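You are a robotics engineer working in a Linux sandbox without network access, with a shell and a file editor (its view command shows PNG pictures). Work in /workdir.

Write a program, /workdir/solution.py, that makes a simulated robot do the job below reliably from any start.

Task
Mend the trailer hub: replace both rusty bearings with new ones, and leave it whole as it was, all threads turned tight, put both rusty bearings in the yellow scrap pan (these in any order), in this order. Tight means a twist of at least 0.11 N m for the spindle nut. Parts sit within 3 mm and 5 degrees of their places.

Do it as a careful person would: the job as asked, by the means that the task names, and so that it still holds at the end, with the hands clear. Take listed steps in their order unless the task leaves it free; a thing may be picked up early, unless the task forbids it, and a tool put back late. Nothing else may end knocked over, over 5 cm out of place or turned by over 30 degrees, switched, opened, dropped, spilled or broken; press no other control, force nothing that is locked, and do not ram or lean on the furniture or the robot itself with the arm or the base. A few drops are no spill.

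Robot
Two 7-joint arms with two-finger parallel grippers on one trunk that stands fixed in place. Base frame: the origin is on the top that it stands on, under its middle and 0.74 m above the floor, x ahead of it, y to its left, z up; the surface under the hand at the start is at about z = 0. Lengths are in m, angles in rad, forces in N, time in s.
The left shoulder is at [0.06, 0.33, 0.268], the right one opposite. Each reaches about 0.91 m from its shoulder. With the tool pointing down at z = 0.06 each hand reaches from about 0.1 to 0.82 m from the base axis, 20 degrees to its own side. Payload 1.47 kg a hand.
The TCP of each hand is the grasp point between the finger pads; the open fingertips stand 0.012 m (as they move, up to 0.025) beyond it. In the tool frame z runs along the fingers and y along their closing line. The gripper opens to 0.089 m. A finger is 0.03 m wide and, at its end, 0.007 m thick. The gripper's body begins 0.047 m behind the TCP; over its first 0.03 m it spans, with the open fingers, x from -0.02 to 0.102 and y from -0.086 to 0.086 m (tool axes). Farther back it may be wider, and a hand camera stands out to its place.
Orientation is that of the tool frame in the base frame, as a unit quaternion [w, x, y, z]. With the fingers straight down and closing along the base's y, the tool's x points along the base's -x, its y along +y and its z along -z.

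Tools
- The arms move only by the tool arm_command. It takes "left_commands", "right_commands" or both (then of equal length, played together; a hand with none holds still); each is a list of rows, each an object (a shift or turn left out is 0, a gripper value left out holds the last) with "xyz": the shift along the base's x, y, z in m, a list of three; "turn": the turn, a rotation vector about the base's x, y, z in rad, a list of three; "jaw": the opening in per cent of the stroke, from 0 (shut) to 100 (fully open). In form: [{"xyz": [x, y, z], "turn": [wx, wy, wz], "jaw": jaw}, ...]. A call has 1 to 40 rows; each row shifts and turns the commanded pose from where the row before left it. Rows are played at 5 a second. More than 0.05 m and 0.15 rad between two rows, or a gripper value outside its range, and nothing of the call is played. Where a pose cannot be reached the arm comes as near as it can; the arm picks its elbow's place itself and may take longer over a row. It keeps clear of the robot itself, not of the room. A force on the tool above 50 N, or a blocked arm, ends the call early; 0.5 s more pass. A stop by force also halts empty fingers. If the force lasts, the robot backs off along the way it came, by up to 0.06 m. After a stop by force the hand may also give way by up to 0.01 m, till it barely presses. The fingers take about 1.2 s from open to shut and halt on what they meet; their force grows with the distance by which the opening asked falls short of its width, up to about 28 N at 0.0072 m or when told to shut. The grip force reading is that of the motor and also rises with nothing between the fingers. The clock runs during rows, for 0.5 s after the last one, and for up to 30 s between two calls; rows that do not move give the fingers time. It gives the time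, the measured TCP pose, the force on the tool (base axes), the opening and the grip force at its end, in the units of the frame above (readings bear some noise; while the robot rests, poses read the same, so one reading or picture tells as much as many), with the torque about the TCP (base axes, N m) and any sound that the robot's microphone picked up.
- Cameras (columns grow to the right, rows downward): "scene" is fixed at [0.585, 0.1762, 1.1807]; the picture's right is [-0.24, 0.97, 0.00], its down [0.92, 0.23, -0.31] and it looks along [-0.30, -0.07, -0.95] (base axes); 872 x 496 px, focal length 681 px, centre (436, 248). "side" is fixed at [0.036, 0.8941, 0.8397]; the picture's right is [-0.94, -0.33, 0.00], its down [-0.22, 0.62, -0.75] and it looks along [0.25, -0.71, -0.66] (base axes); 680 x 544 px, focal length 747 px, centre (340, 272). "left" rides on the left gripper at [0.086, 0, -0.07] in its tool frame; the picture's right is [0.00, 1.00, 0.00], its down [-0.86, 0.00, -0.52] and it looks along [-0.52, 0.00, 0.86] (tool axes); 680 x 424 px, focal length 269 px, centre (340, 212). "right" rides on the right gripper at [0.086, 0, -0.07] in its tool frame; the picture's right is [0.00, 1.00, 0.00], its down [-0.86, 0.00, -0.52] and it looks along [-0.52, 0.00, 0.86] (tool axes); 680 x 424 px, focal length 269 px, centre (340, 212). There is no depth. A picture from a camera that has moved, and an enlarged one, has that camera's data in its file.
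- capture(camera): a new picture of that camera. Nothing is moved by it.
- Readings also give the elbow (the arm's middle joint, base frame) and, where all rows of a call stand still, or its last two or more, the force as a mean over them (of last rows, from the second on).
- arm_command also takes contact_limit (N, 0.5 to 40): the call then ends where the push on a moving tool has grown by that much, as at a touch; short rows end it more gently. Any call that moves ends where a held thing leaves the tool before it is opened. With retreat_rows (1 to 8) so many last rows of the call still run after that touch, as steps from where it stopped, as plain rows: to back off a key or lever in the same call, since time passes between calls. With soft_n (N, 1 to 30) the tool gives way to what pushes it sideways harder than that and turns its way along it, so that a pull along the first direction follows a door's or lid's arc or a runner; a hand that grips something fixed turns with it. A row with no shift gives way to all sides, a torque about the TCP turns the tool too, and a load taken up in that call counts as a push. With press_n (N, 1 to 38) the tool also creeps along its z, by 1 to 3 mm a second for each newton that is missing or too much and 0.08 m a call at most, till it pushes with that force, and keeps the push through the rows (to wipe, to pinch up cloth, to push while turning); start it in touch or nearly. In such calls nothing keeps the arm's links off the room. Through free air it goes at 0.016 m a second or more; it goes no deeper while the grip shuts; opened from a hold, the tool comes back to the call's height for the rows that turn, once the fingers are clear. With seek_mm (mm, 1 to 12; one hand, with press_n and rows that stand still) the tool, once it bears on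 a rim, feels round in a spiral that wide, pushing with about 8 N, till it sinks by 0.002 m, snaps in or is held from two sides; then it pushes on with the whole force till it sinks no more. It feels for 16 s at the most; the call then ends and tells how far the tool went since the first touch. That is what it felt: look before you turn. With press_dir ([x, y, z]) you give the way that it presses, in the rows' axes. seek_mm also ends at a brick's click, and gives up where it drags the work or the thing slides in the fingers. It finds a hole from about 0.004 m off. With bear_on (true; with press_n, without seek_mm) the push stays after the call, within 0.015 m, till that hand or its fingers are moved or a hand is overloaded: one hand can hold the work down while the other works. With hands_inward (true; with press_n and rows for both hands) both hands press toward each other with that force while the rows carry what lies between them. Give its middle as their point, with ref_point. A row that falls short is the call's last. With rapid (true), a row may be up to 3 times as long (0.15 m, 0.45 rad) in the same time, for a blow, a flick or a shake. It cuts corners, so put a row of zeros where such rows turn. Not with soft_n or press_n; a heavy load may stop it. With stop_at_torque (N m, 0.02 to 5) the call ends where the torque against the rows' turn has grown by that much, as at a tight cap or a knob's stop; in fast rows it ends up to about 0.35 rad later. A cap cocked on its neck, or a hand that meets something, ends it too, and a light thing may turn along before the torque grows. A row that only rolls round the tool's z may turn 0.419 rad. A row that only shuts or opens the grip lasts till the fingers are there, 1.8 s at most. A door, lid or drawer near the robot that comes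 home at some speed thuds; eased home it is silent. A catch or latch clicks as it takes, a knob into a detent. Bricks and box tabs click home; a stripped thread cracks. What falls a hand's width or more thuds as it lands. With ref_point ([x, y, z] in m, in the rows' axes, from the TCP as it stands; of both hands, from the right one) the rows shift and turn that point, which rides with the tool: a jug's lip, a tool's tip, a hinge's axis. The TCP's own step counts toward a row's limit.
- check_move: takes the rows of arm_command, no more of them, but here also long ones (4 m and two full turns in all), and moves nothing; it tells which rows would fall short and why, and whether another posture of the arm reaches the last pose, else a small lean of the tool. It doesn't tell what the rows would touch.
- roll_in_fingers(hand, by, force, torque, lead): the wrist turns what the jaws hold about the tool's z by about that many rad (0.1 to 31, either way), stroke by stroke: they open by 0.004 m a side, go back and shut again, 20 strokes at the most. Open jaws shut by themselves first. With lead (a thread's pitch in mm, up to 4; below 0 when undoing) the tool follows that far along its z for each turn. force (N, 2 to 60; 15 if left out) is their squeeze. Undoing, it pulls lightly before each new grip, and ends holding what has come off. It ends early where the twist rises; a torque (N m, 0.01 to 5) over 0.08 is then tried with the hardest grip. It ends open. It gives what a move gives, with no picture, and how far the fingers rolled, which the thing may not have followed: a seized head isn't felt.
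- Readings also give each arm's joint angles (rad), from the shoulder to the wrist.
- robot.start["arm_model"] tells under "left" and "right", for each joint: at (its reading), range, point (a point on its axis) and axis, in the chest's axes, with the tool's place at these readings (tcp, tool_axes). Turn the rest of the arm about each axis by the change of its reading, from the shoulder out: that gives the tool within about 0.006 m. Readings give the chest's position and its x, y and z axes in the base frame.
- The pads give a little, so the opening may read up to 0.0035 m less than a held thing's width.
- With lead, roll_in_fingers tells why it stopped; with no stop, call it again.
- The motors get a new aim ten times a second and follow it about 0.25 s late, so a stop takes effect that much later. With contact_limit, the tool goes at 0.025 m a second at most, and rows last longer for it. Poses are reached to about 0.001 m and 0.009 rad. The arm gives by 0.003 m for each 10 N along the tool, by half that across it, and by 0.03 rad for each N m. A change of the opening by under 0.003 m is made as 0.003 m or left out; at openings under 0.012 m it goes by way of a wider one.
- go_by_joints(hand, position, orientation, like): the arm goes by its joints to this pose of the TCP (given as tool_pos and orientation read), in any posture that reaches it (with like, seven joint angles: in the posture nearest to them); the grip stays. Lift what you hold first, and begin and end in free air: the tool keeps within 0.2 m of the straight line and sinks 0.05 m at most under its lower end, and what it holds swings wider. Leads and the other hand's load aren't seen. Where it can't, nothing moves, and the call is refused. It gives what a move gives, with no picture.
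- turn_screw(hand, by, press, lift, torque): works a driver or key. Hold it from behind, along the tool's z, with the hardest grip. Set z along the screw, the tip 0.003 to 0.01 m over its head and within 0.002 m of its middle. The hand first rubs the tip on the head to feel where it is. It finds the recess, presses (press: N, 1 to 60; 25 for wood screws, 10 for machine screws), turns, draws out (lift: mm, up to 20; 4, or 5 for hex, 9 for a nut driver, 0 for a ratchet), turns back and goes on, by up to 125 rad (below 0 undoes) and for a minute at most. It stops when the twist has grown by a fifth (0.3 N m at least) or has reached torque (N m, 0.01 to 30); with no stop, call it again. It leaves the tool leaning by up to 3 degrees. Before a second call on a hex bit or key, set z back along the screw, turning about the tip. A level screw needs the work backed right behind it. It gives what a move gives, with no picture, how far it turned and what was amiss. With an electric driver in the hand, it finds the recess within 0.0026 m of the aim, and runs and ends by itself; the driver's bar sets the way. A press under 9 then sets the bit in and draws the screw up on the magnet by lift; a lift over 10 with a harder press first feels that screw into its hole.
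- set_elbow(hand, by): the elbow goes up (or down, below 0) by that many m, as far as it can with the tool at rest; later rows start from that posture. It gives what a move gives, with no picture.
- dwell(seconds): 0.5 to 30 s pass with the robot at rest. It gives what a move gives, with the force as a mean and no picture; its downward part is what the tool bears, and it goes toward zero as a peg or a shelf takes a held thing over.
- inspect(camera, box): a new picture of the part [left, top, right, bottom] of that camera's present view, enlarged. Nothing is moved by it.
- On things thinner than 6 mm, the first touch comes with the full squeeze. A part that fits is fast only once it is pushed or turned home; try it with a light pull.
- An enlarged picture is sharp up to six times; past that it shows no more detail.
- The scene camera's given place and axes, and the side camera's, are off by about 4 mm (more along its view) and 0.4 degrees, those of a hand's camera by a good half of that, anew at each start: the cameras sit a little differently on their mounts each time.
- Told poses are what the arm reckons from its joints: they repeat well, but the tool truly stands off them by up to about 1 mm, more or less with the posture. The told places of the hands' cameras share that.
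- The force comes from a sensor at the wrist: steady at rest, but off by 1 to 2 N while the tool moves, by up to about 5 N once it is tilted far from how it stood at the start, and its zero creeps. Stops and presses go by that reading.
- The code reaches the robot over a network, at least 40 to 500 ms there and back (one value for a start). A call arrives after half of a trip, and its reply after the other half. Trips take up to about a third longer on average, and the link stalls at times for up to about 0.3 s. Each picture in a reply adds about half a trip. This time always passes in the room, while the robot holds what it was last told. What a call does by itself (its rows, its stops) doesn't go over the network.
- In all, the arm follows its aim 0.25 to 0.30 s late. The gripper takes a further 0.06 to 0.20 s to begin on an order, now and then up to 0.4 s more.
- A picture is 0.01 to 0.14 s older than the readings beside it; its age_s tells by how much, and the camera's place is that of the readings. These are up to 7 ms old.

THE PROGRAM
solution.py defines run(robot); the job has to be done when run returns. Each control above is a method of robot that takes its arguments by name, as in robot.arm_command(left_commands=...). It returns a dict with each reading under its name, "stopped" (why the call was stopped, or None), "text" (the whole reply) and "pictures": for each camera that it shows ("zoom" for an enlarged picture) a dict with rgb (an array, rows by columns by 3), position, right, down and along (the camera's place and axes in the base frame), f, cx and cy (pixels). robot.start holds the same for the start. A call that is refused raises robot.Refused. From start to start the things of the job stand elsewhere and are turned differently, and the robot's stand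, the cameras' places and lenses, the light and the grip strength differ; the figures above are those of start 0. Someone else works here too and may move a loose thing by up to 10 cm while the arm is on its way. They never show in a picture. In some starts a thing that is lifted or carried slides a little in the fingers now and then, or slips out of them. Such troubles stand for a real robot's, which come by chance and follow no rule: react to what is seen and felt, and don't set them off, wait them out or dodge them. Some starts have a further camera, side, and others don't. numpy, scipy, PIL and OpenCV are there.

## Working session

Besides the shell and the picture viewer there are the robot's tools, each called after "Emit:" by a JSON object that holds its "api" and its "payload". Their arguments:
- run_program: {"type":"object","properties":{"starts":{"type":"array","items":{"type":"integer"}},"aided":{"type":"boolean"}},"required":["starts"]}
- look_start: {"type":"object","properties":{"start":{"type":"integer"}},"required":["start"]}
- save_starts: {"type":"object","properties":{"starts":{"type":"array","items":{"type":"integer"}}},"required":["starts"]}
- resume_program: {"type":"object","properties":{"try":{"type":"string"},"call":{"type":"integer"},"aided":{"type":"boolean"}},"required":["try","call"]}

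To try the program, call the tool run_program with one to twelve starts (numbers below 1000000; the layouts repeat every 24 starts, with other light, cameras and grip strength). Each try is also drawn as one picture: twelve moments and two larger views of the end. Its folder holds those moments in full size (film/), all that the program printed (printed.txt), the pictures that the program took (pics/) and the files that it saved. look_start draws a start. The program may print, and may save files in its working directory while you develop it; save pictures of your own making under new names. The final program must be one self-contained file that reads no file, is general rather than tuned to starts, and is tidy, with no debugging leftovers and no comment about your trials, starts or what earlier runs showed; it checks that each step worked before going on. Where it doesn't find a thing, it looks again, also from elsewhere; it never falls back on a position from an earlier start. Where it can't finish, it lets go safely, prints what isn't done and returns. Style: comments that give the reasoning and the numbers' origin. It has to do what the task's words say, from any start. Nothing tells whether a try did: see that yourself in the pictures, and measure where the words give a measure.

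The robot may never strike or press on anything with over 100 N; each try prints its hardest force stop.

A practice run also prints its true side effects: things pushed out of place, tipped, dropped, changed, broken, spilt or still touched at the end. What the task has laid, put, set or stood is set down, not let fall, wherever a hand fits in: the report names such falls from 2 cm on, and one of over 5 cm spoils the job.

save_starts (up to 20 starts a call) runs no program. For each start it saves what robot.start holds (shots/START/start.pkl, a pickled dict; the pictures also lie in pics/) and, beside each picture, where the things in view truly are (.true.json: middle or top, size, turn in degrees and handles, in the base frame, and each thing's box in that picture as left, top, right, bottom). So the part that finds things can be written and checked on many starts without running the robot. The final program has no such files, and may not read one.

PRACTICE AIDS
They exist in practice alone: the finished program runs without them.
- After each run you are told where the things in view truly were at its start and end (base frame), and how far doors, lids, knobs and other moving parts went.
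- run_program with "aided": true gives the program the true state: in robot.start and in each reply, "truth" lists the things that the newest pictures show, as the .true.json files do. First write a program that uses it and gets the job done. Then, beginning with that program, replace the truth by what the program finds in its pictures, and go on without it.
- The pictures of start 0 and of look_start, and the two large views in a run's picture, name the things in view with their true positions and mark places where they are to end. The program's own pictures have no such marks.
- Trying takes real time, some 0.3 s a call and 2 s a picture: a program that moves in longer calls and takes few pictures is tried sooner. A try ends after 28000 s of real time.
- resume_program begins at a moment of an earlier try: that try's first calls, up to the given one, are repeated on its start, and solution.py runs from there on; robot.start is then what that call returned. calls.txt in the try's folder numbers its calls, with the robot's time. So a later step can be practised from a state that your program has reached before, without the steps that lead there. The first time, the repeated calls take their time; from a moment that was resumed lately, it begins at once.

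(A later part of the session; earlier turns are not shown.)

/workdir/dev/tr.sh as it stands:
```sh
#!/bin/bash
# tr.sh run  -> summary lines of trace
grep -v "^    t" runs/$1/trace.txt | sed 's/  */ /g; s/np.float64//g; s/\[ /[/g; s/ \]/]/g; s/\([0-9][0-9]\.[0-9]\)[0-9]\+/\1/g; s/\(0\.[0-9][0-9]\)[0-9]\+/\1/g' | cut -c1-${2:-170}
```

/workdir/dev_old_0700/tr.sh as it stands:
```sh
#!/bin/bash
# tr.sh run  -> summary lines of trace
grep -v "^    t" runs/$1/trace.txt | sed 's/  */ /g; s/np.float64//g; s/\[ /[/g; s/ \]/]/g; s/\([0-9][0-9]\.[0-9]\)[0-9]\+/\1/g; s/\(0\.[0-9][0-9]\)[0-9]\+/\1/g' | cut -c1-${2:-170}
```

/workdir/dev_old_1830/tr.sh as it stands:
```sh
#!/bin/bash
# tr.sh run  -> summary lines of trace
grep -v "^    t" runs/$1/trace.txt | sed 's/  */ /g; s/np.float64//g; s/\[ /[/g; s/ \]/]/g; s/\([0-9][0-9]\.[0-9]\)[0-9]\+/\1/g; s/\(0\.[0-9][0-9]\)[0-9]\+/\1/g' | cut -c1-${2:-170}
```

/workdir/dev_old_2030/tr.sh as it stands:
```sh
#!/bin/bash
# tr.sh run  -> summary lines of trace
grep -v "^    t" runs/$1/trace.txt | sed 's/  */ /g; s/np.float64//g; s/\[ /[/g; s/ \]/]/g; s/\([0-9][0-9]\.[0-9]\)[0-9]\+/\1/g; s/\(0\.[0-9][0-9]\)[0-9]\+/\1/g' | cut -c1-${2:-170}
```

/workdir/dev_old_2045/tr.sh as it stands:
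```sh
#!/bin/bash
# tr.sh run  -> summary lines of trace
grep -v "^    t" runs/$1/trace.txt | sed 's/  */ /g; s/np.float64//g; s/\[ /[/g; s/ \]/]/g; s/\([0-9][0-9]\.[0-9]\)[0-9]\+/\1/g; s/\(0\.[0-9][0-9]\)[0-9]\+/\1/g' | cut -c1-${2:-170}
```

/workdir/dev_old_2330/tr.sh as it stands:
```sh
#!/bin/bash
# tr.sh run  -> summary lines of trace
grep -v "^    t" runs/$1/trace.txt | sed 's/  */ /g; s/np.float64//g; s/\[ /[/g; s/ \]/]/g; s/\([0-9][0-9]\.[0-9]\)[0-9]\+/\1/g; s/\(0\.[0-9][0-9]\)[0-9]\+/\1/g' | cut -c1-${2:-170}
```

Emit:
{"api": "run_program", "payload": {"starts": [131,125,128,130,71,136,137,138,139,140,141,142], "aided": true}}

```text
start 131: the program ran to its end; ended at 2121 s after 1081 calls; force stops 0; side effects: none; picture: runs/042_start131/film.png
truly, at the start (base frame, m): new blue bearing middle [0.254, -0.128, 0.026], turned -29.0 degrees; new blue bearing middle [0.16, -0.234, 0.019], turned 76.0 degrees; hub body middle [0.24, 0.25, 0.1], turned -90.0 degrees; dust cap middle [0.24, 0.25, 0.144], turned -90.0 degrees; yellow scrap pan inside top [0.54, -0.27, 0.004], turned -90.0 degrees; hub leaflet middle [0.559, 0.22, 0.133], turned -97.0 degrees; axle stand middle [0.24, 0.25, 0.085], turned -90.0 degrees; hub board middle [0.28, 0.0, 0.009], turned -90.0 degrees
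truly, at the end (base frame, m): new blue bearing middle [0.239, 0.25, 0.076], turned -104.0 degrees; new blue bearing middle [0.239, 0.251, 0.128], turned 107.0 degrees; hub body middle [0.239, 0.25, 0.1], turned -92.0 degrees; thrust washer middle [0.239, 0.251, 0.14], turned -85.0 degrees; spindle nut middle [0.239, 0.251, 0.15], turned -139.0 degrees; dust cap middle [0.239, 0.25, 0.144], turned -60.0 degrees; rusty bearing middle [0.542, -0.295, 0.013], turned -168.0 degrees; rusty bearing middle [0.541, -0.246, 0.013], turned -90.0 degrees; yellow scrap pan inside top [0.54, -0.27, 0.004], turned -90.0 degrees
Trouble: dropped on purpose.
Trouble: dropped on purpose.
Trouble: dropped on purpose.
Trouble: dropped on purpose.
The hub is mended and both rusty bearings are in the pan.

start 125: the program ran to its end; ended at 1699 s after 940 calls; force stops 0; side effects: none; picture: runs/042_start125/film.png
truly, at the start (base frame, m): new blue bearing middle [0.162, -0.064, 0.02], turned 101.0 degrees; new blue bearing middle [0.259, -0.083, 0.026], turned 110.0 degrees; hub body middle [0.24, 0.25, 0.1], turned -90.0 degrees; dust cap middle [0.24, 0.25, 0.144], turned -90.0 degrees; yellow scrap pan inside top [0.54, -0.27, 0.004], turned -90.0 degrees; hub leaflet middle [0.548, 0.173, 0.133], turned -103.0 degrees; axle stand middle [0.24, 0.25, 0.085], turned -90.0 degrees
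truly, at the end (base frame, m): new blue bearing middle [0.241, 0.25, 0.076], turned 139.0 degrees; new blue bearing middle [0.24, 0.251, 0.128], turned 134.0 degrees; hub body middle [0.241, 0.251, 0.1], turned -91.0 degrees; thrust washer middle [0.241, 0.251, 0.14], turned -95.0 degrees; spindle nut middle [0.24, 0.25, 0.15], turned -55.0 degrees; dust cap middle [0.241, 0.251, 0.144], turned -75.0 degrees; rusty bearing middle [0.541, -0.246, 0.013], turned -120.0 degrees; rusty bearing middle [0.54, -0.303, 0.013], turned 149.0 degrees; yellow scrap pan inside top [0.54, -0.27, 0.004], turned -90.0 degrees
Trouble: the spacer left the fingers.
The hub is mended and both rusty bearings are in the pan.

start 128: the program ran to its end; ended at 1750 s after 971 calls; force stops 0; side effects: none; picture: runs/042_start128/film.png
truly, at the start (base frame, m): new blue bearing middle [0.201, -0.05, 0.026], turned -3.0 degrees; new blue bearing middle [0.331, -0.243, 0.024], turned 123.0 degrees; hub body middle [0.24, 0.25, 0.1], turned -90.0 degrees; dust cap middle [0.24, 0.25, 0.144], turned -90.0 degrees; yellow scrap pan inside top [0.54, -0.27, 0.004], turned -90.0 degrees; hub board middle [0.28, 0.0, 0.009], turned -90.0 degrees; axle stand middle [0.24, 0.25, 0.085], turned -90.0 degrees; hub leaflet middle [0.539, 0.103, 0.133], turned -91.0 degrees
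truly, at the end (base frame, m): new blue bearing middle [0.24, 0.25, 0.076], turned -78.0 degrees; new blue bearing middle [0.241, 0.25, 0.128], turned 168.0 degrees; hub body middle [0.24, 0.25, 0.1], turned -90.0 degrees; thrust washer middle [0.24, 0.25, 0.14], turned -61.0 degrees; spindle nut middle [0.24, 0.25, 0.151], turned 72.0 degrees; dust cap middle [0.24, 0.25, 0.144], turned -76.0 degrees; rusty bearing middle [0.541, -0.294, 0.013], turned -108.0 degrees; rusty bearing middle [0.541, -0.235, 0.013], turned -76.0 degrees; yellow scrap pan inside top [0.54, -0.27, 0.004], turned -90.0 degrees
Trouble: dropped on purpose.
Trouble: dropped on purpose.
Trouble: dropped on purpose.
The hub is mended and both rusty bearings are in the pan.

start 130: the program crashed; ended at 4808 s after 2090 calls; force stops 0; side effects: wj rusty inner was dropped, not set down; rusty bearing was let fall 13 cm into its place; picture: runs/042_start130/film.png
truly, at the start (base frame, m): new blue bearing middle [0.305, -0.317, 0.024], turned 161.0 degrees; new blue bearing middle [0.333, -0.143, 0.026], turned 137.0 degrees; hub body middle [0.24, 0.25, 0.1], turned -90.0 degrees; dust cap middle [0.24, 0.25, 0.144], turned -90.0 degrees; yellow scrap pan inside top [0.54, -0.27, 0.004], turned -90.0 degrees; hub leaflet middle [0.513, 0.175, 0.133], turned -90.0 degrees; axle stand middle [0.24, 0.25, 0.085], turned -90.0 degrees; hub board middle [0.28, 0.0, 0.009], turned -90.0 degrees
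truly, at the end (base frame, m): new blue bearing middle [0.24, 0.251, 0.128], turned -158.0 degrees; new blue bearing middle [0.239, 0.251, 0.076], turned 177.0 degrees; hub body middle [0.239, 0.251, 0.1], turned -92.0 degrees; thrust washer middle [0.239, 0.251, 0.14], turned -71.0 degrees; spindle nut middle [0.24, 0.251, 0.15], turned 115.0 degrees; dust cap middle [0.366, 0.441, 0.03], turned -105.0 degrees; rusty bearing middle [0.278, 0.15, 0.024], turned -150.0 degrees; rusty bearing middle [0.258, -0.005, 0.026], turned -150.0 degrees; yellow scrap pan inside top [0.54, -0.27, 0.004], turned -90.0 degrees
        ^^^^^^^^^^^^^^^^^^^^^^^^^^^^^^^^^^^^^^^^^^^^^^^^^^^^^^^^^^^^^^^^^^^^^^^^^^^^^^^^
  File "solution.py", line 1661, in set_down
    self.go(arm, tool.raised(15 * MM))
    ~~~~~~~^^^^^^^^^^^^^^^^^^^^^^^^^^^
  File "solution.py", line 1253, in go
    self.travel(arm, goal)
    ~~~~~~~~~~~^^^^^^^^^^^
  File "solution.py", line 2147, in _travel2
    _travel(self, arm, goal)
    ~~~~~~~^^^^^^^^^^^^^^^^^
  File "solution.py", line 1216, in travel
    stopped = arm.play(rows)
  File "solution.py", line 683, in play
    trace(self, reply, rows[first:first + 40], options)  #DBG
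    ~~~~~^^^^^^^^^^^^^^^^^^^^^^^^^^^^^^^^^^^^^^^^^^^^^^
  File "solution.py", line 2109, in trace
    if reply['time']>_TMAX[0]: _TMAX[0]+=300; raise Stuck('time')
                                              ^^^^^^^^^^^^^^^^^^^
<run_path>.Stuck: time

During handling of the above exception, another exception occurred:

Traceback (most recent call last):
  File "solution.py", line 2096, in run
    mechanic.withdraw()
    ~~~~~~~~~~~~~~~~~^^
  File "solution.py", line 2059, in withdraw
    self.recover(None)
    ~~~~~~~~~~~~^^^^^^
  File "solution.py", line 2053, in recover
    self.search(part)
    ~~~~~~~~~~~^^^^^^
  File "solution.py", line 1516, in search
    for lead in self.leads(part):
                ~~~~~~~~~~^^^^^^
  File "solution.py", line 1504, in leads
    view = self.look_at(tile, 0.32, self.arms, 0.25)[1] if by_hand else self.scene_view(tile, 0.32)
                                                                        ~~~~~~~~~~~~~~~^^^^^^^^^^^^
  File "solution.py", line 1424, in scene_view
    self.park(*self.arms)
    ~~~~~~~~~^^^^^^^^^^^^
  File "solution.py", line 1236, in park
    self.travel(arm, rest)
    ~~~~~~~~~~~^^^^^^^^^^^
  File "solution.py", line 2147, in _travel2
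    _travel(self, arm, goal)
    ~~~~~~~^^^^^^^^^^^^^^^^^
  File "solution.py", line 1216, in travel
    stopped = arm.play(rows)
  File "solution.py", line 683, in play
    trace(self, reply, rows[first:first + 40], options)  #DBG
    ~~~~~^^^^^^^^^^^^^^^^^^^^^^^^^^^^^^^^^^^^^^^^^^^^^^
  File "solution.py", line 2109, in trace
    if reply['time']>_TMAX[0]: _TMAX[0]+=300; raise Stuck('time')
                                              ^^^^^^^^^^^^^^^^^^^
<run_path>.Stuck: time

start 71: the program ran to its end; ended at 1823 s after 945 calls; force stops 0; side effects: none; picture: runs/042_start71/film.png
truly, at the start (base frame, m): new blue bearing middle [0.236, -0.004, 0.026], turned -24.0 degrees; new blue bearing middle [0.205, -0.223, 0.024], turned -36.0 degrees; hub body middle [0.24, 0.25, 0.1], turned -90.0 degrees; dust cap middle [0.24, 0.25, 0.144], turned -90.0 degrees; yellow scrap pan inside top [0.54, -0.27, 0.004], turned -90.0 degrees; axle stand middle [0.24, 0.25, 0.085], turned -90.0 degrees; hub leaflet middle [0.561, 0.175, 0.133], turned -81.0 degrees; hub board middle [0.28, 0.0, 0.009], turned -90.0 degrees
truly, at the end (base frame, m): new blue bearing middle [0.241, 0.25, 0.076], turned -118.0 degrees; new blue bearing middle [0.241, 0.25, 0.128], turned 39.0 degrees; hub body middle [0.241, 0.25, 0.1], turned -91.0 degrees; thrust washer middle [0.241, 0.251, 0.14], turned -58.0 degrees; spindle nut middle [0.241, 0.25, 0.15], turned 5.0 degrees; dust cap middle [0.241, 0.251, 0.144], turned -76.0 degrees; rusty bearing middle [0.54, -0.292, 0.013], turned -105.0 degrees; rusty bearing middle [0.539, -0.236, 0.013], turned 79.0 degrees; yellow scrap pan inside top [0.54, -0.27, 0.004], turned -90.0 degrees
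Trouble: dropped on purpose.
Trouble: dropped on purpose.
Trouble: dropped on purpose.
Trouble: dropped on purpose.
The hub is mended and both rusty bearings are in the pan.

start 136: the program ran to its end; ended at 4502 s after 1841 calls; force stops 0; side effects: none; picture: runs/042_start136/film.png
truly, at the start (base frame, m): new blue bearing middle [0.199, 0.071, 0.026], turned 155.0 degrees; new blue bearing middle [0.293, -0.223, 0.024], turned -139.0 degrees; hub body middle [0.24, 0.25, 0.1], turned -90.0 degrees; dust cap middle [0.24, 0.25, 0.144], turned -90.0 degrees; yellow scrap pan inside top [0.54, -0.27, 0.004], turned -90.0 degrees; hub leaflet middle [0.559, 0.217, 0.133], turned -95.0 degrees; axle stand middle [0.24, 0.25, 0.085], turned -90.0 degrees; hub board middle [0.28, 0.0, 0.009], turned -90.0 degrees
truly, at the end (base frame, m): new blue bearing middle [0.199, 0.071, 0.026], turned 155.0 degrees; new blue bearing middle [0.293, -0.223, 0.024], turned -139.0 degrees; hub body middle [0.239, 0.25, 0.1], turned -90.0 degrees; thrust washer middle [0.236, -0.071, 0.07], turned -51.0 degrees; spindle nut middle [0.341, -0.04, 0.025], turned 72.0 degrees; dust cap middle [0.229, -0.076, 0.042], turned -52.0 degrees; rusty bearing middle [0.24, 0.25, 0.128], turned -90.0 degrees; yellow scrap pan inside top [0.54, -0.27, 0.004], turned -90.0 degrees
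Trouble: dropped on purpose.
Trouble: the washer is not to be found.
Trouble: the washer is not to be found.
Trouble: the washer is not to be found.
Trouble: the washer is not to be found.
Giving up: time.
Not done: taking the washer off; taking the rusty outer bearing off; taking the hub body off; taking the spacer off; taking the rusty inner bearing off; fitting the new inner bearing; fitting the spacer; fitting the hub body; fitting the new outer bearing; fitting the washer; fitting the spindle nut; fitting the dust cap; putting the rusty inner bearing in the pan; putting the rusty outer bearing in the pan; a last look at the pan, with the hands drawn back

start 137: the program ran to its end; ended at 2036 s after 1045 calls; force stops 0; side effects: none; picture: runs/042_start137/film.png
truly, at the start (base frame, m): new blue bearing middle [0.258, -0.318, 0.024], turned -63.0 degrees; new blue bearing middle [0.235, -0.098, 0.026], turned 69.0 degrees; hub body middle [0.24, 0.25, 0.1], turned -90.0 degrees; dust cap middle [0.24, 0.25, 0.144], turned -90.0 degrees; yellow scrap pan inside top [0.54, -0.27, 0.004], turned -90.0 degrees; hub leaflet middle [0.529, 0.22, 0.133], turned -94.0 degrees; axle stand middle [0.24, 0.25, 0.085], turned -90.0 degrees; hub board middle [0.28, 0.0, 0.009], turned -90.0 degrees; yellow scrap pan middle [0.54, -0.27, 0.014], turned -90.0 degrees
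truly, at the end (base frame, m): new blue bearing middle [0.24, 0.25, 0.128], turned -47.0 degrees; new blue bearing middle [0.24, 0.25, 0.076], turned -21.0 degrees; hub body middle [0.24, 0.25, 0.1], turned -91.0 degrees; thrust washer middle [0.24, 0.25, 0.14], turned -60.0 degrees; spindle nut middle [0.24, 0.25, 0.151], turned 178.0 degrees; dust cap middle [0.24, 0.25, 0.144], turned -59.0 degrees; rusty bearing middle [0.541, -0.292, 0.013], turned -118.0 degrees; rusty bearing middle [0.544, -0.238, 0.013], turned -75.0 degrees; yellow scrap pan inside top [0.54, -0.27, 0.004], turned -90.0 degrees
Trouble: the spindle nut left the fingers.
Trouble: dropped on purpose.
Trouble: dropped on purpose.
Trouble: dropped on purpose.
Trouble: dropped on purpose.
The hub is mended and both rusty bearings are in the pan.

start 138: the program ran to its end; ended at 2342 s after 1138 calls; force stops 0; side effects: none; picture: runs/042_start138/film.png
truly, at the start (base frame, m): new blue bearing middle [0.161, 0.005, 0.02], turned 64.0 degrees; new blue bearing middle [0.254, -0.168, 0.024], turned -143.0 degrees; hub body middle [0.24, 0.35, 0.1], turned -90.0 degrees; dust cap middle [0.24, 0.35, 0.144], turned -90.0 degrees; yellow scrap pan inside top [0.54, -0.17, 0.004], turned -90.0 degrees; hub board middle [0.28, 0.1, 0.009], turned -90.0 degrees
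truly, at the end (base frame, m): new blue bearing middle [0.24, 0.351, 0.076], turned -106.0 degrees; new blue bearing middle [0.239, 0.351, 0.128], turned -61.0 degrees; hub body middle [0.24, 0.351, 0.1], turned -92.0 degrees; thrust washer middle [0.239, 0.351, 0.14], turned 115.0 degrees; spindle nut middle [0.239, 0.351, 0.15], turned -160.0 degrees; dust cap middle [0.239, 0.351, 0.144], turned -44.0 degrees; rusty bearing middle [0.54, -0.137, 0.013], turned 150.0 degrees; rusty bearing middle [0.541, -0.201, 0.013], turned -120.0 degrees; yellow scrap pan inside top [0.54, -0.17, 0.004], turned -90.0 degrees
Trouble: dropped on purpose.
Trouble: dropped on purpose.
Trouble: dropped on purpose.
The hub is mended and both rusty bearings are in the pan.

start 139: the program ran to its end; ended at 1791 s after 997 calls; force stops 0; side effects: none; picture: runs/042_start139/film.png
truly, at the start (base frame, m): new blue bearing middle [0.236, -0.102, 0.026], turned 8.0 degrees; new blue bearing middle [0.335, -0.266, 0.024], turned 158.0 degrees; hub body middle [0.24, 0.25, 0.1], turned -90.0 degrees; dust cap middle [0.24, 0.25, 0.144], turned -90.0 degrees; yellow scrap pan inside top [0.54, -0.27, 0.004], turned -90.0 degrees; hub leaflet middle [0.53, 0.199, 0.133], turned -86.0 degrees; hub board middle [0.28, 0.0, 0.009], turned -90.0 degrees; axle stand middle [0.24, 0.25, 0.085], turned -90.0 degrees; yellow scrap pan middle [0.54, -0.27, 0.014], turned -90.0 degrees
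truly, at the end (base frame, m): new blue bearing middle [0.241, 0.249, 0.076], turned -82.0 degrees; new blue bearing middle [0.241, 0.25, 0.128], turned -169.0 degrees; hub body middle [0.241, 0.249, 0.1], turned -91.0 degrees; thrust washer middle [0.241, 0.249, 0.14], turned -60.0 degrees; spindle nut middle [0.241, 0.25, 0.151], turned 8.0 degrees; dust cap middle [0.241, 0.249, 0.144], turned -72.0 degrees; rusty bearing middle [0.54, -0.292, 0.013], turned -104.0 degrees; rusty bearing middle [0.548, -0.235, 0.013], turned 151.0 degrees; yellow scrap pan inside top [0.54, -0.27, 0.004], turned -90.0 degrees
Trouble: dropped on purpose.
Trouble: the washer left the fingers.
Trouble: the spindle nut left the fingers.
Trouble: dropped on purpose.
Trouble: dropped on purpose.
The hub is mended and both rusty bearings are in the pan.

start 140: the program ran to its end; ended at 2244 s after 1128 calls; force stops 0; side effects: none; picture: runs/042_start140/film.png
truly, at the start (base frame, m): new blue bearing middle [0.302, -0.259, 0.024], turned 35.0 degrees; new blue bearing middle [0.159, -0.005, 0.018], turned -78.0 degrees; hub body middle [0.24, 0.25, 0.1], turned -90.0 degrees; dust cap middle [0.24, 0.25, 0.144], turned -90.0 degrees; yellow scrap pan inside top [0.54, -0.27, 0.004], turned -90.0 degrees; hub leaflet middle [0.543, 0.14, 0.133], turned -81.0 degrees; axle stand middle [0.24, 0.25, 0.085], turned -90.0 degrees
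truly, at the end (base frame, m): new blue bearing middle [0.24, 0.249, 0.128], turned 93.0 degrees; new blue bearing middle [0.24, 0.248, 0.076], turned -151.0 degrees; hub body middle [0.24, 0.248, 0.1], turned -91.0 degrees; thrust washer middle [0.24, 0.248, 0.14], turned -77.0 degrees; spindle nut middle [0.24, 0.249, 0.15], turned -54.0 degrees; dust cap middle [0.24, 0.248, 0.144], turned -76.0 degrees; rusty bearing middle [0.541, -0.293, 0.013], turned -121.0 degrees; rusty bearing middle [0.541, -0.237, 0.013], turned -92.0 degrees; yellow scrap pan inside top [0.54, -0.27, 0.004], turned -90.0 degrees
Trouble: dropped on purpose.
Trouble: dropped on purpose.
Trouble: dropped on purpose.
Trouble: dropped on purpose.
The hub is mended and both rusty bearings are in the pan.

start 141: the program ran to its end; ended at 1852 s after 987 calls; force stops 1, the hardest at 50 N; side effects: none; picture: runs/042_start141/film.png
truly, at the start (base frame, m): new blue bearing middle [0.281, -0.267, 0.024], turned 157.0 degrees; new blue bearing middle [0.191, -0.085, 0.026], turned 126.0 degrees; hub body middle [0.24, 0.25, 0.1], turned -90.0 degrees; dust cap middle [0.24, 0.25, 0.144], turned -90.0 degrees; yellow scrap pan inside top [0.54, -0.27, 0.004], turned -90.0 degrees; hub leaflet middle [0.543, 0.193, 0.133], turned -79.0 degrees; axle stand middle [0.24, 0.25, 0.085], turned -90.0 degrees; hub board middle [0.28, 0.0, 0.009], turned -90.0 degrees; yellow scrap pan middle [0.54, -0.27, 0.014], turned -90.0 degrees
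truly, at the end (base frame, m): new blue bearing middle [0.24, 0.25, 0.128], turned -158.0 degrees; new blue bearing middle [0.239, 0.25, 0.076], turned 140.0 degrees; hub body middle [0.24, 0.25, 0.1], turned -92.0 degrees; thrust washer middle [0.239, 0.25, 0.14], turned -70.0 degrees; spindle nut middle [0.239, 0.25, 0.15], turned -64.0 degrees; dust cap middle [0.24, 0.25, 0.144], turned -44.0 degrees; rusty bearing middle [0.542, -0.292, 0.013], turned -120.0 degrees; rusty bearing middle [0.541, -0.238, 0.013], turned -63.0 degrees; yellow scrap pan inside top [0.54, -0.27, 0.004], turned -90.0 degrees
Trouble: dropped on purpose.
Trouble: the left hand met something on its way.
The hub is mended and both rusty bearings are in the pan.

start 142: the program ran to its end; ended at 2061 s after 904 calls; force stops 0; side effects: none; picture: runs/042_start142/film.png
truly, at the start (base frame, m): new blue bearing middle [0.158, -0.157, 0.018], turned 100.0 degrees; new blue bearing middle [0.295, -0.268, 0.024], turned 161.0 degrees; hub body middle [0.24, 0.25, 0.1], turned -90.0 degrees; dust cap middle [0.24, 0.25, 0.144], turned -90.0 degrees; yellow scrap pan inside top [0.54, -0.27, 0.004], turned -90.0 degrees; hub leaflet middle [0.547, 0.179, 0.133], turned -96.0 degrees; axle stand middle [0.24, 0.25, 0.085], turned -90.0 degrees; hub board middle [0.28, 0.0, 0.009], turned -90.0 degrees
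truly, at the end (base frame, m): new blue bearing middle [0.239, 0.25, 0.076], turned 129.0 degrees; new blue bearing middle [0.239, 0.25, 0.128], turned -154.0 degrees; hub body middle [0.239, 0.25, 0.1], turned -91.0 degrees; thrust washer middle [0.24, 0.249, 0.14], turned 32.0 degrees; spindle nut middle [0.458, -0.039, 0.009], turned 133.0 degrees; dust cap middle [0.127, -0.131, 0.025], turned 123.0 degrees; rusty bearing middle [0.337, -0.181, 0.024], turned -90.0 degrees; rusty bearing middle [0.242, 0.035, 0.026], turned -119.0 degrees; yellow scrap pan inside top [0.54, -0.27, 0.004], turned -90.0 degrees
Trouble: dropped on purpose.
Trouble: dropped on purpose.
Trouble: dropped on purpose.
Trouble: dropped on purpose.
Trouble: no hand gets at the spindle nut.
Trouble: no hand gets at the spindle nut.
Trouble: no hand gets at the spindle nut.
Trouble: no hand gets at the spindle nut.
Trouble: no hand gets at the spindle nut.
Trouble: no hand gets at the spindle nut.
Trouble: no hand gets at the spindle nut.
Trouble: no hand gets at the spindle nut.
Giving up: no hand gets at the spindle nut.
Not done: fitting the spindle nut; fitting the dust cap; putting the rusty inner bearing in the pan; putting the rusty outer bearing in the pan; a last look at the pan, with the hands drawn back
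```

```bash
cd /workdir; cat runs/042_start130/printed.txt | grep -v "^ \|^$" | head -40; dev/tr.sh 042_start130 170 | grep -v "check\|CHOSE\|ELBOW" | awk '/DROP|TROUBLE|STEP/' | head -80
```

```text
Trouble: dropped on purpose.
Trouble: dropped on purpose.
Trouble: dropped on purpose.
Trouble: dropped on purpose.
Trouble: the dust cap does not come to lie flat.
Trouble: the dust cap does not come to lie flat.
Trouble: the dust cap does not come to lie flat.
Trouble: the dust cap does not come to lie flat.
Trouble: the dust cap does not come to lie flat.
Trouble: the dust cap does not come to lie flat.
Traceback (most recent call last):
<run_path>.Stuck: time
During handling of the above exception, another exception occurred:
Traceback (most recent call last):
<run_path>.Stuck: time
STEP finding the hub, the board and the pan
STEP finding the new inner bearing
STEP finding the new outer bearing
STEP noting how the table looks
STEP taking the dust cap off
DROP dust cap [292.6 126.2 127.6]
TROUBLE dropped on purpose
STEP taking the spindle nut off
DROP spindle nut [238.6 166.2 144.5]
TROUBLE dropped on purpose
STEP taking the washer off
STEP taking the rusty outer bearing off
STEP taking the hub body off
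STEP taking the spacer off
STEP taking the rusty inner bearing off
DROP rusty inner bearing [266.1 123.1 140.6]
TROUBLE dropped on purpose
STEP fitting the new inner bearing
STEP fitting the spacer
STEP fitting the hub body
STEP fitting the new outer bearing
STEP fitting the washer
STEP fitting the spindle nut
STEP fitting the dust cap
DROP dust cap [332.6 -34.7 96.2]
TROUBLE dropped on purpose
TROUBLE the dust cap does not come to lie flat
TROUBLE the dust cap does not come to lie flat
TROUBLE the dust cap does not come to lie flat
TROUBLE the dust cap does not come to lie flat
TROUBLE the dust cap does not come to lie flat
TROUBLE the dust cap does not come to lie flat
```

```bash
cd /workdir; n=$(grep -n "TROUBLE the left hand met" runs/042_start141/trace.txt | head -1 | cut -d: -f1); sed -n "$((n-16)),$((n+8))p" runs/042_start141/trace.txt | cut -c1-330
```

```text
    t1186/1709 l n4 d[-0.   0.1  0.7] w0.00   -> [239.8 249.6 153. ] hd2.62 F[0.  0.9 0.5] T-0.01 w40.3 j[ 0.1 -1.1  0.4  3.   0.3  1.2 -0.4] 
    t1188/1710 l n1 d[0 0 0] w0.00 56.0  -> [239.7 250.7 153.1] hd2.62 F[0.2 0.7 0.4] T-0.01 w55.9 j[ 0.1 -1.1  0.4  3.   0.3  1.2 -0.4] 
    t1189/1711 l n6 d[ 0.   0.  28.6] w0.00  [8] -> [239.4 250.1 181.7] hd2.62 F[0.2 0.4 0.3] T-0.01 w55.9 j[ 0.1 -1.1  0.3  2.9  0.3  1.3 -0.4] 
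    t1191/1712 l n5 d[-0.6  0.1 22.5] w0.10   -> [239.3 250.4 204.3] hd2.72 F[0.1 0.8 0.2] T-0.01 w55.9 j[ 0.  -1.1  0.3  2.9  0.3  1.4 -0.3] 
    t1192/1713 l n1 d[-0.5 -0.2 -4.3] w0.00  [8] -> [238.6 250.  200. ] hd2.72 F[0.3 0.6 0.1] T0.0 w55.9 j[ 0.  -1.1  0.3  2.9  0.3  1.4 -0.3] 
STAND [238.773 250.415] 0.49 [('new outer bearing', np.float64(128.0), -0.26, 0.82)]
ON SPINDLE? new outer bearing 0.87 0.13 128.0
      TRUTH new blue bearing (0.24, 0.25, 0.128) -158.0 0
STEP fitting the washer
    t1196/1719 l n4 d[0.2 0.4 4.1] w0.01   -> [238.3 250.4 203.7] hd2.72 F[0.3 0.5 0.1] T-0.01 w55.9 j[ 0.  -1.1  0.3  2.9  0.3  1.4 -0.3] 
    t1196/1719 l n1 d[ 0.5  0.  -3.7] w0.00  [8] -> [239.2 250.4 200.7] hd2.72 F[0.4 0.4 0.2] T0.0 w55.9 j[ 0.  -1.1  0.3  2.9  0.3  1.4 -0.3] 
STAND [238.723 250.453] 0.51 [('new outer bearing', np.float64(128.0), -0.26, 0.82)]
  ABSENT washer 0.43 0.47
  CHOSE left [ 0.26  -0.031  0.043] yaw 1.3 tilt 0.0 cost 1.36
    t1208/1733 l n21 d[  20.4 -281.2  -81.7] w-1.43   -> [260.3 -31.4 118.9] hd1.30 F[0.1 0.8 0.3] T0.0 w55.9 j[ 0.2 -0.   0.8  2.4  0.1  0.8 -0.8] 
    t1211/1735 l n6 d[ -0.7   0.6 -50.6] w0.00  [8] -> [259.9 -32.3  78.8] hd1.30 F[0.  0.9 0.9] T-0.01 w55.5 j[ 0.2  0.1  0.8  2.4 -0.1  0.6 -0.7] ['stopped in row 6 (left hand): the force on the tool passed its limit at 50 N (the readings are from after the stop); the commanded pose is now the mea']
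TROUBLE the left hand met something on its way
      TRUTH dust cap (0.325, -0.057, 0.042) -89.0 0
    t1220/1741 l n40 d[120.1 632.3 321.2] w1.84   -> [379.  601.2 399.2] hd3.14 F[0.2 0.9 0.2] T0.0 w55.9 j[-0.5 -0.2 -0.2  1.7 -0.   1.6 -0.7] 
    t1221/1742 l n1 d[0 0 0] w0.00   -> [379.1 601.2 399.1] hd3.14 F[ 0.   0.8 -0.1] T0.0 w55.9 j[-0.5 -0.2 -0.2  1.7 -0.   1.6 -0.7] 
REVIEW dust cap [-7. 20.  0.] 0.05
REVIEW spindle nut [ -8. -11.   0.] 0.62
REVIEW washer [9. 8. 0.] 0.57
REVIEW rusty outer bearing [ -7. -11.   0.] 0.84
REVIEW rusty inner bearing [ -8. -11.   0.] 0.84
```

```bash
cd /workdir; dev/tr.sh 042_start130 150 | grep -v "check\|ELBOW\|REVIEW" | awk '/STEP fitting the dust cap/{p=1} p' | head -70; echo; dev/tr.sh 042_start130 150 | grep -v "check\|ELBOW\|REVIEW" | awk '/DROP rusty inner/{p=1} p' | head -22
```

```text
STEP fitting the dust cap
STAND [238.7 251.1] 0.53 [('spindle nut', (151.0), 2.54, 0.78)]
 ABSENT dust cap 0.09 0.56
 CHOSE left [0.31 0.05 0.05] yaw 2.36 tilt 0.6 cost 5.82
CONFIRM dust cap [308.0 57.4 41.9] [1.128 0.31 -0.02] 0.84
 CHOSE left [0.33 -0.06 0.05] yaw 2.88 tilt 0.8 cost 1.45
DROP dust cap [332.6 -34.7 96.2]
TROUBLE dropped on purpose
 TRUTH dust cap (0.36, -0.03, 0.04) 93.0 180
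ON SPINDLE? dust cap 0.14 0.53 144.0
STAND [238.9 251.1] 0.54 [('spindle nut', (151.0), 2.54, 0.8)]
 CHOSE left [0.33 -0.03 0.13] yaw 2.09 tilt 0.0 cost 0.0
 CHOSE left [0.33 -0.03 0.13] yaw -2.62 tilt 0.0 cost 0.21
EXAMINED dust cap [332.6 -34.7 42.] [362.0 -33.2 42.3] tilt 3.125 score 0.64 red 0.95
 CHOSE left [0.36 -0.03 0.05] yaw 1.3 tilt 0.6 cost 5.87
CONFIRM dust cap [361.5 -33.3 42.3] [-0.57 -0.13 0.03] 0.71
 CHOSE left [0.29 0.08 0.05] yaw 1.3 tilt 0.8 cost 2.95
 CHOSE left [0.29 0.07 0.13] yaw 2.09 tilt 0.0 cost 0.01
 CHOSE left [0.29 0.07 0.13] yaw -2.62 tilt 0.0 cost 0.18
EXAMINED dust cap [296.4 77.2 42.] [297.5 89.8 46.9] tilt 1.568 score 0.39 red 0.94
 CHOSE left [0.29 0.09 0.05] yaw -1.84 tilt 0.6 cost 1.41
CONFIRM dust cap [300.0 94.9 46.8] [2.532 5.144 -0.11] 0.73
 CHOSE left [0.31 0.07 0.05] yaw -2.88 tilt 0.8 cost 2.95
 CHOSE left [0.31 0.07 0.13] yaw 2.62 tilt 0.0 cost 0.01
 CHOSE left [0.31 0.07 0.13] yaw 1.05 tilt 0.0 cost 0.17
EXAMINED dust cap [316.8 77.3 42.] [310.1 76.5 42.6] tilt 3.113 score 0.63 red 0.96
 CHOSE left [0.31 0.07 0.05] yaw 2.36 tilt 0.6 cost 5.82
CONFIRM dust cap [311.2 75.4 42.1] [1.051 -1.102 0.15] 0.84
 CHOSE left [0.29 0.07 0.05] yaw 2.88 tilt 0.8 cost 2.88
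 CHOSE left [0.29 0.07 0.13] yaw 2.09 tilt 0.0 cost 0.01
 CHOSE left [0.29 0.07 0.13] yaw -2.62 tilt 0.0 cost 0.18
EXAMINED dust cap [297.4 77.7 42.] [285.5 81.0 47.8] tilt 1.571 score 0.38 red 0.97
 CHOSE left [0.28 0.08 0.05] yaw -0.33 tilt 0.65 cost 1.68
CONFIRM dust cap [281.0 83.6 47.1] [-4.421 2.654 -0.71] 0.63
 CHOSE left [0.29 0.08 0.05] yaw 1.24 tilt 0.8 cost 3.01
 CHOSE left [0.29 0.07 0.13] yaw 2.09 tilt 0.0 cost 0.01
 CHOSE left [0.29 0.07 0.13] yaw -2.62 tilt 0.0 cost 0.18
EXAMINED dust cap [297.7 77.4 42.] [299.2 81.5 42.4] tilt 3.135 score 0.64 red 0.95
 CHOSE left [0.30 0.07 0.05] yaw 2.36 tilt 0.6 cost 5.82
CONFIRM dust cap [299.5 80.7 42.1] [0.22 -0.72 0.10] 0.84
 CHOSE left [0.29 0.07 0.05] yaw 2.88 tilt 0.8 cost 2.87
 CHOSE left [0.29 0.07 0.13] yaw 2.09 tilt 0.0 cost 0.01
 CHOSE left [0.29 0.07 0.13] yaw -2.62 tilt 0.0 cost 0.18
EXAMINED dust cap [297.9 77.8 42.] [286.2 84.0 48.2] tilt 1.574 score 0.37 red 0.96
TROUBLE the dust cap does not come to lie flat
 TRUTH dust cap (0.28, 0.08, 0.04) -105.0 90
STAND [238.7 251.0] 0.51 [('spindle nut', (151.0), 2.54, 0.72)]
 ABSENT dust cap 0.06 0.53
 CHOSE left [0.28 0.08 0.05] yaw -0.34 tilt 0.65 cost 1.69
CONFIRM dust cap [281.5 86.9 47.3] [-4.66 2.958 -0.90] 0.6
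 CHOSE left [0.29 0.08 0.05] yaw 1.23 tilt 0.8 cost 3.01
 CHOSE left [0.29 0.07 0.13] yaw 2.09 tilt 0.0 cost 0.01
 CHOSE left [0.29 0.07 0.13] yaw -2.62 tilt 0.0 cost 0.18
EXAMINED dust cap [296.7 77.5 42.] [298.0 81.9 41.9] tilt 3.134 score 0.66 red 0.96
 CHOSE left [0.30 0.07 0.05] yaw 2.36 tilt 0.6 cost 5.82
CONFIRM dust cap [298.2 81.1 41.9] [0.26 -0.82 -0.04] 0.84
 CHOSE left [0.29 0.07 0.05] yaw 2.88 tilt 0.8 cost 2.88
 CHOSE left [0.29 0.07 0.13] yaw 2.09 tilt 0.0 cost 0.01
 CHOSE left [0.29 0.07 0.13] yaw -2.62 tilt 0.0 cost 0.18
EXAMINED dust cap [297.3 77.8 42.] [286.8 85.8 48.1] tilt 1.568 score 0.37 red 0.97
 CHOSE left [0.28 0.08 0.05] yaw -0.36 tilt 0.65 cost 1.68
CONFIRM dust cap [282.2 88.6 47.2] [-4.551 2.75 -0.87] 0.62
 CHOSE left [0.29 0.08 0.05] yaw 1.21 tilt 0.8 cost 3.02
 CHOSE left [0.29 0.07 0.13] yaw 2.09 tilt 0.0 cost 0.01
 CHOSE left [0.29 0.07 0.13] yaw -2.62 tilt 0.0 cost 0.18
EXAMINED dust cap [297.8 78.2 42.] [299.7 82.3 42.6] tilt 3.135 score 0.65 red 0.95
 CHOSE left [0.30 0.07 0.05] yaw 2.36 tilt 0.6 cost 5.82
CONFIRM dust cap [299.9 81.7 42.0] [0.20 -0.59 0.01] 0.84
 CHOSE left [0.29 0.07 0.05] yaw 2.88 tilt 0.8 cost 2.87
 CHOSE left [0.29 0.07 0.13] yaw 2.09 tilt 0.0 cost 0.01

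DROP rusty inner bearing [266.1 123.1 140.6]
TROUBLE dropped on purpose
 TRUTH rusty bearing (0.27, 0.14, 0.02) -150.0 165
ON SPINDLE? rusty inner bearing 0.16 0.41 76.0
STAND [239.2 250.4] 0.39 []
 CHOSE left [0.26 0.12 0.10] yaw 2.09 tilt 0.0 cost 0.01
 CHOSE left [0.26 0.12 0.10] yaw -2.62 tilt 0.0 cost 0.22
EXAMINED rusty inner bearing [266.1 123.1 26.] [278.7 149.0 28.8] tilt 0.26 score 0.82 red 0.85
STEP fitting the new inner bearing
STAND [239.0 250.3] 0.39 []
 ABSENT new inner bearing 0.1 0.52
 CHOSE left [0.33 -0.14 0.04] yaw 1.57 tilt 0.01 cost 0.52
CONFIRM new inner bearing [332.0 -141.5 25.7] [-1.212 -0.3 0.07] 0.92
 CHOSE left [0.27 -0.18 0.04] yaw 1.57 tilt 0.09 cost 1.88
CONFIRM new inner bearing [279.2 -182.5 23.9] [-1.219 0.38 -0.06] 0.94
 CHOSE left [0.28 -0.17 0.04] yaw 0.52 tilt 0.78 cost 1.23
CONFIRM new inner bearing [280.9 -181.3 23.7] [1.774 1.251 -0.13] 0.95
 CHOSE left [0.24 0.25 0.19] yaw 1.31 tilt 0.78 cost 1.23
HOLD new inner bearing [-0.56 1.656 -0.11] 0.83 tilt -0.00 at [238.0 251.4 178.6]
 TRUTH new blue bearing (0.23, 0.24, 0.17) 180.0 0
 TRUTH rusty bearing (0.27, 0.14, 0.02) -150.0 165
SANK new inner bearing True -0.1
```

```bash
cd /workdir; dev/tr.sh 042_start136 150 | grep -v "check\|ELBOW\|REVIEW" | awk '/DROP washer/{p=1} p' | head -24; echo; dev/tr.sh 042_start142 150 | grep -v "check\|ELBOW\|REVIEW" | awk '/DROP spindle nut/{p=1} p' | tail -24
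```

```text
DROP washer [276.6 -64.3 90.3]
TROUBLE dropped on purpose
 TRUTH thrust washer (0.23, -0.07, 0.07) -51.0 0
 TRUTH dust cap (0.22, -0.07, 0.04) -52.0 0
 CHOSE left [0.26 -0.02 0.13] yaw 2.09 tilt 0.0 cost 0.5
 CHOSE left [0.26 -0.02 0.13] yaw 0.52 tilt 0.0 cost 0.25
EXAMINED dust cap [260.0 -20.5 42.] [241.1 -47.7 49.8] tilt 0.62 score -0.03 red 0.26
 NEWCOMERS [[230.8 442.4 25.]
 [225.9 -81.6 25.]
 [130.6 288.8 25.]
 [26.8 494.2 25.]]
 CHOSE right [0.22 -0.08 0.11] yaw -2.09 tilt 0.0 cost 0.5
 CHOSE right [0.22 -0.08 0.11] yaw 2.62 tilt 0.0 cost 0.23
EXAMINED dust cap [225.9 -81.6 25.] [229.6 -75.6 43.1] tilt 0.00 score 0.76 red 0.78
ON SPINDLE? washer 0.3 0.43 140.0
STAND [239.4 250.4] 0.52 [('rusty outer bearing', (128.0), 3.13, 0.84)]
 CHOSE left [0.27 -0.06 0.10] yaw 2.09 tilt 0.0 cost 0.22
 CHOSE left [0.3 -0.06 0.09] yaw 3.14 tilt 0.3 cost 0.39
EXAMINED washer [276.6 -64.3 20.] [254.8 -82.5 36.3] tilt 1.552 score 0.07 red 0.97
 NEWCOMERS [[208.3 122.3 25.]
 [163.1 -635.0 25.]
 [135.2 292.2 25.]
 [127.3 -323.7 25.]
 [29.0 491.3 25.]

ON SPINDLE? spindle nut 0.22 0.42 151.0
STAND [239.3 248.8] 0.54 [('washer', (140.0), 0.52, 0.74)]
 CHOSE left [0.44 -0.05 0.08] yaw 1.05 tilt 0.3 cost 0.68
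 CHOSE left [0.40 -0.03 0.07] yaw 3.14 tilt 0.7 cost 0.92
EXAMINED spindle nut [457.4 -38.0 7.5] [457.5 -38.4 9.549] tilt 0.09 score 0.79 red 0.0
TROUBLE no hand gets at the spindle nut
ON SPINDLE? spindle nut 0.26 0.44 151.0
STAND [239.6 249.0] 0.54 [('washer', (140.0), 0.52, 0.77)]
 CHOSE left [0.44 -0.05 0.08] yaw 1.05 tilt 0.3 cost 0.68
 CHOSE left [0.40 -0.03 0.07] yaw 3.14 tilt 0.7 cost 0.92
EXAMINED spindle nut [457.5 -38.4 7.5] [457.3 -38.1 9.285] tilt 0.09 score 0.77 red 0.0
TROUBLE no hand gets at the spindle nut
ON SPINDLE? spindle nut 0.3 0.53 151.0
STAND [239.3 249.1] 0.54 [('washer', (140.0), 0.52, 0.78)]
 CHOSE left [0.44 -0.05 0.08] yaw 1.05 tilt 0.3 cost 0.68
 CHOSE left [0.40 -0.03 0.07] yaw 3.14 tilt 0.7 cost 0.92
EXAMINED spindle nut [457.3 -38.1 7.5] [457.3 -38.3 9.36] tilt 0.09 score 0.78 red 0.0
TROUBLE no hand gets at the spindle nut
ON SPINDLE? spindle nut 0.16 0.39 151.0
STAND [239.7 248.9] 0.53 [('washer', (140.0), 0.52, 0.81)]
 CHOSE left [0.44 -0.05 0.08] yaw 1.05 tilt 0.3 cost 0.68
 CHOSE left [0.40 -0.03 0.07] yaw 3.14 tilt 0.7 cost 0.93
EXAMINED spindle nut [457.3 -38.3 7.5] [457.3 -38.1 8.927] tilt 0.09 score 0.79 red 0.0
TROUBLE no hand gets at the spindle nut
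```

```bash
cd /workdir; ls runs/042_start142/pics | tail -8; grep -n "FIXTURE" runs/042_start142/trace.txt; cat dev/replay.py | head -40; cat /tmp/t30.py | head -50; ls runs/042_start130/pics | wc -l
```

```text
946_scene.json
946_scene.png
950_zoom.json
950_zoom.png
951_zoom.json
951_zoom.png
952_zoom.json
952_zoom.png
8:FIXTURE PLATE [ 0.243  0.246 -0.   ] -0.009
9:FIXTURE BOARD [ 0.28  -0.001  0.   ] -0.0
10:FIXTURE PAN [ 0.54  -0.271  0.   ] -0.004
11:FIXTURE LEAFLET [ 0.515  0.179 -0.   ] -0.098
# offline: rebuild the two views before each EXAMINED line of a run
import re,os,subprocess
def nums(s): return np.array([float(x) for x in s.replace(',',' ').split()])
CAM=Pose([0.086,0,-0.07],np.column_stack([[0,1,0],unit(np.array([-0.8572,0,-0.5149])),unit(np.array([-0.5149,0,0.8572]))]))
def pics_of(run):
    ts=[float(l.split()[1]) for l in open(f'/workdir/runs/{run}/calls.txt') if l.split()[3] in('inspect','capture')]
    fs=sorted([f for f in os.listdir(f'/workdir/runs/{run}/pics') if f.endswith('png') and not f.startswith('000')],key=lambda f:int(f.split('_')[0]))
    return [(t,f'/workdir/runs/{run}/pics/'+f) for t,f in zip(ts,fs)]
def examines(run):
    P=pics_of(run); mounts={}; out=[]; moves=[]; bodies={}; truth={}
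    for l in open(f'/workdir/runs/{run}/trace.txt'):
        m=re.match(r'CALIBRATED (\w+) \[(.*?)\] (\S+) \[(.*?)\]',l)
        if m:
            M=Mount(.0025,.005); M.error=nums(m[4])/1000; mounts[m[1][0]]=M
            p=nums(m[2])/1000; p[2]=0
            if m[1]=='right': bodies[BOARD]=level_pose(p,0)
            else: bodies[PLATE]=Pose(p); bodies[SPINDLE]=Pose(p)
        m=re.match(r'HOLD dust cap \[(.*?)\]',l)
        if m and 'cap' not in bodies: 
            M=Mount(.0025,.005); M.error=mounts['l'].error.copy(); M.error[0]-=nums(m[1])[1]/1000; mounts['l']=M; bodies['cap']=None
        m=re.match(r'    t(\d+)/\d+ (\w) .* w([\d.]+) j',l)
        if m: moves.append((int(m[1]),m[2],float(m[3])/1000))
        m=re.match(r'\s+TRUTH (.*) \(([^)]*)\) (\S+) (\S+)',l)
        if m: truth.setdefault(m[1],[]).append((nums(m[2]),float(m[4]) if m[4]!='None' else 0))
        m=re.match(r'EXAMINED (.*?) \[(.*?)\] \[(.*?)\] tilt (\S+) score (\S+)',l)
        if m:
            fs=[(t,f) for t,f in P if t<=moves[-1][0]+1.9 and f.endswith('zoom.png') and json.load(open(f[:-4]+'.json'))['position'][2]<0.6][-2:]
            views=[]
            for t,f in fs:
                mv=[x for x in moves if x[0]<=t+0.5][-1]; pic=loadpic(f); v=View(pic,mounts[mv[1]])
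                v.tool=v.told@CAM.inverse(); v.width=mv[2]; views.append(v)
            name=m[1]; key={'spacer':'brass spacer','washer':'thrust washer'}.get(name,name)
            if 'bearing' in name: key='rusty bearing' if 'rusty' in name else 'new blue bearing'
            pt=nums(m[2])/1000; T=[t for t in truth.get(key,[])[-(6 if 'bearing' in name else 1):]]
            T=min(T[::-1],key=lambda t:np.linalg.norm(t[0]-pt)) if T else (np.zeros(3),0)
            out.append(dict(run=run,name=name,point=pt,old=(nums(m[3])/1000,float(m[4]),float(m[5])),views=views,truth=T,others=[(k,v) for k,v in bodies.items() if k!='cap'],files=[f for _,f in fs]))
    return out
PARTS={p.name:p for k in('rusty','new') for p in hub_parts(k)}
import os,time,pickle; os.chdir('/tmp')
exec(open('/workdir/solution.py').read()); exec(open('/workdir/dev/tools.py').read()); exec(open('/workdir/dev/replay.py').read())
E=[e for e in examines('040_start120') if e['name']=='hub body' and np.linalg.norm(e['point'][:2]-[0.286,0.172])<0.06]
for e in E[:4]: print(e['point'],e['old'],e['truth'])
os.system('python3 /workdir/dev/mont.py /tmp/m.png 2 '+' '.join(f for e in E[:2] for f in e['files']))
606
```

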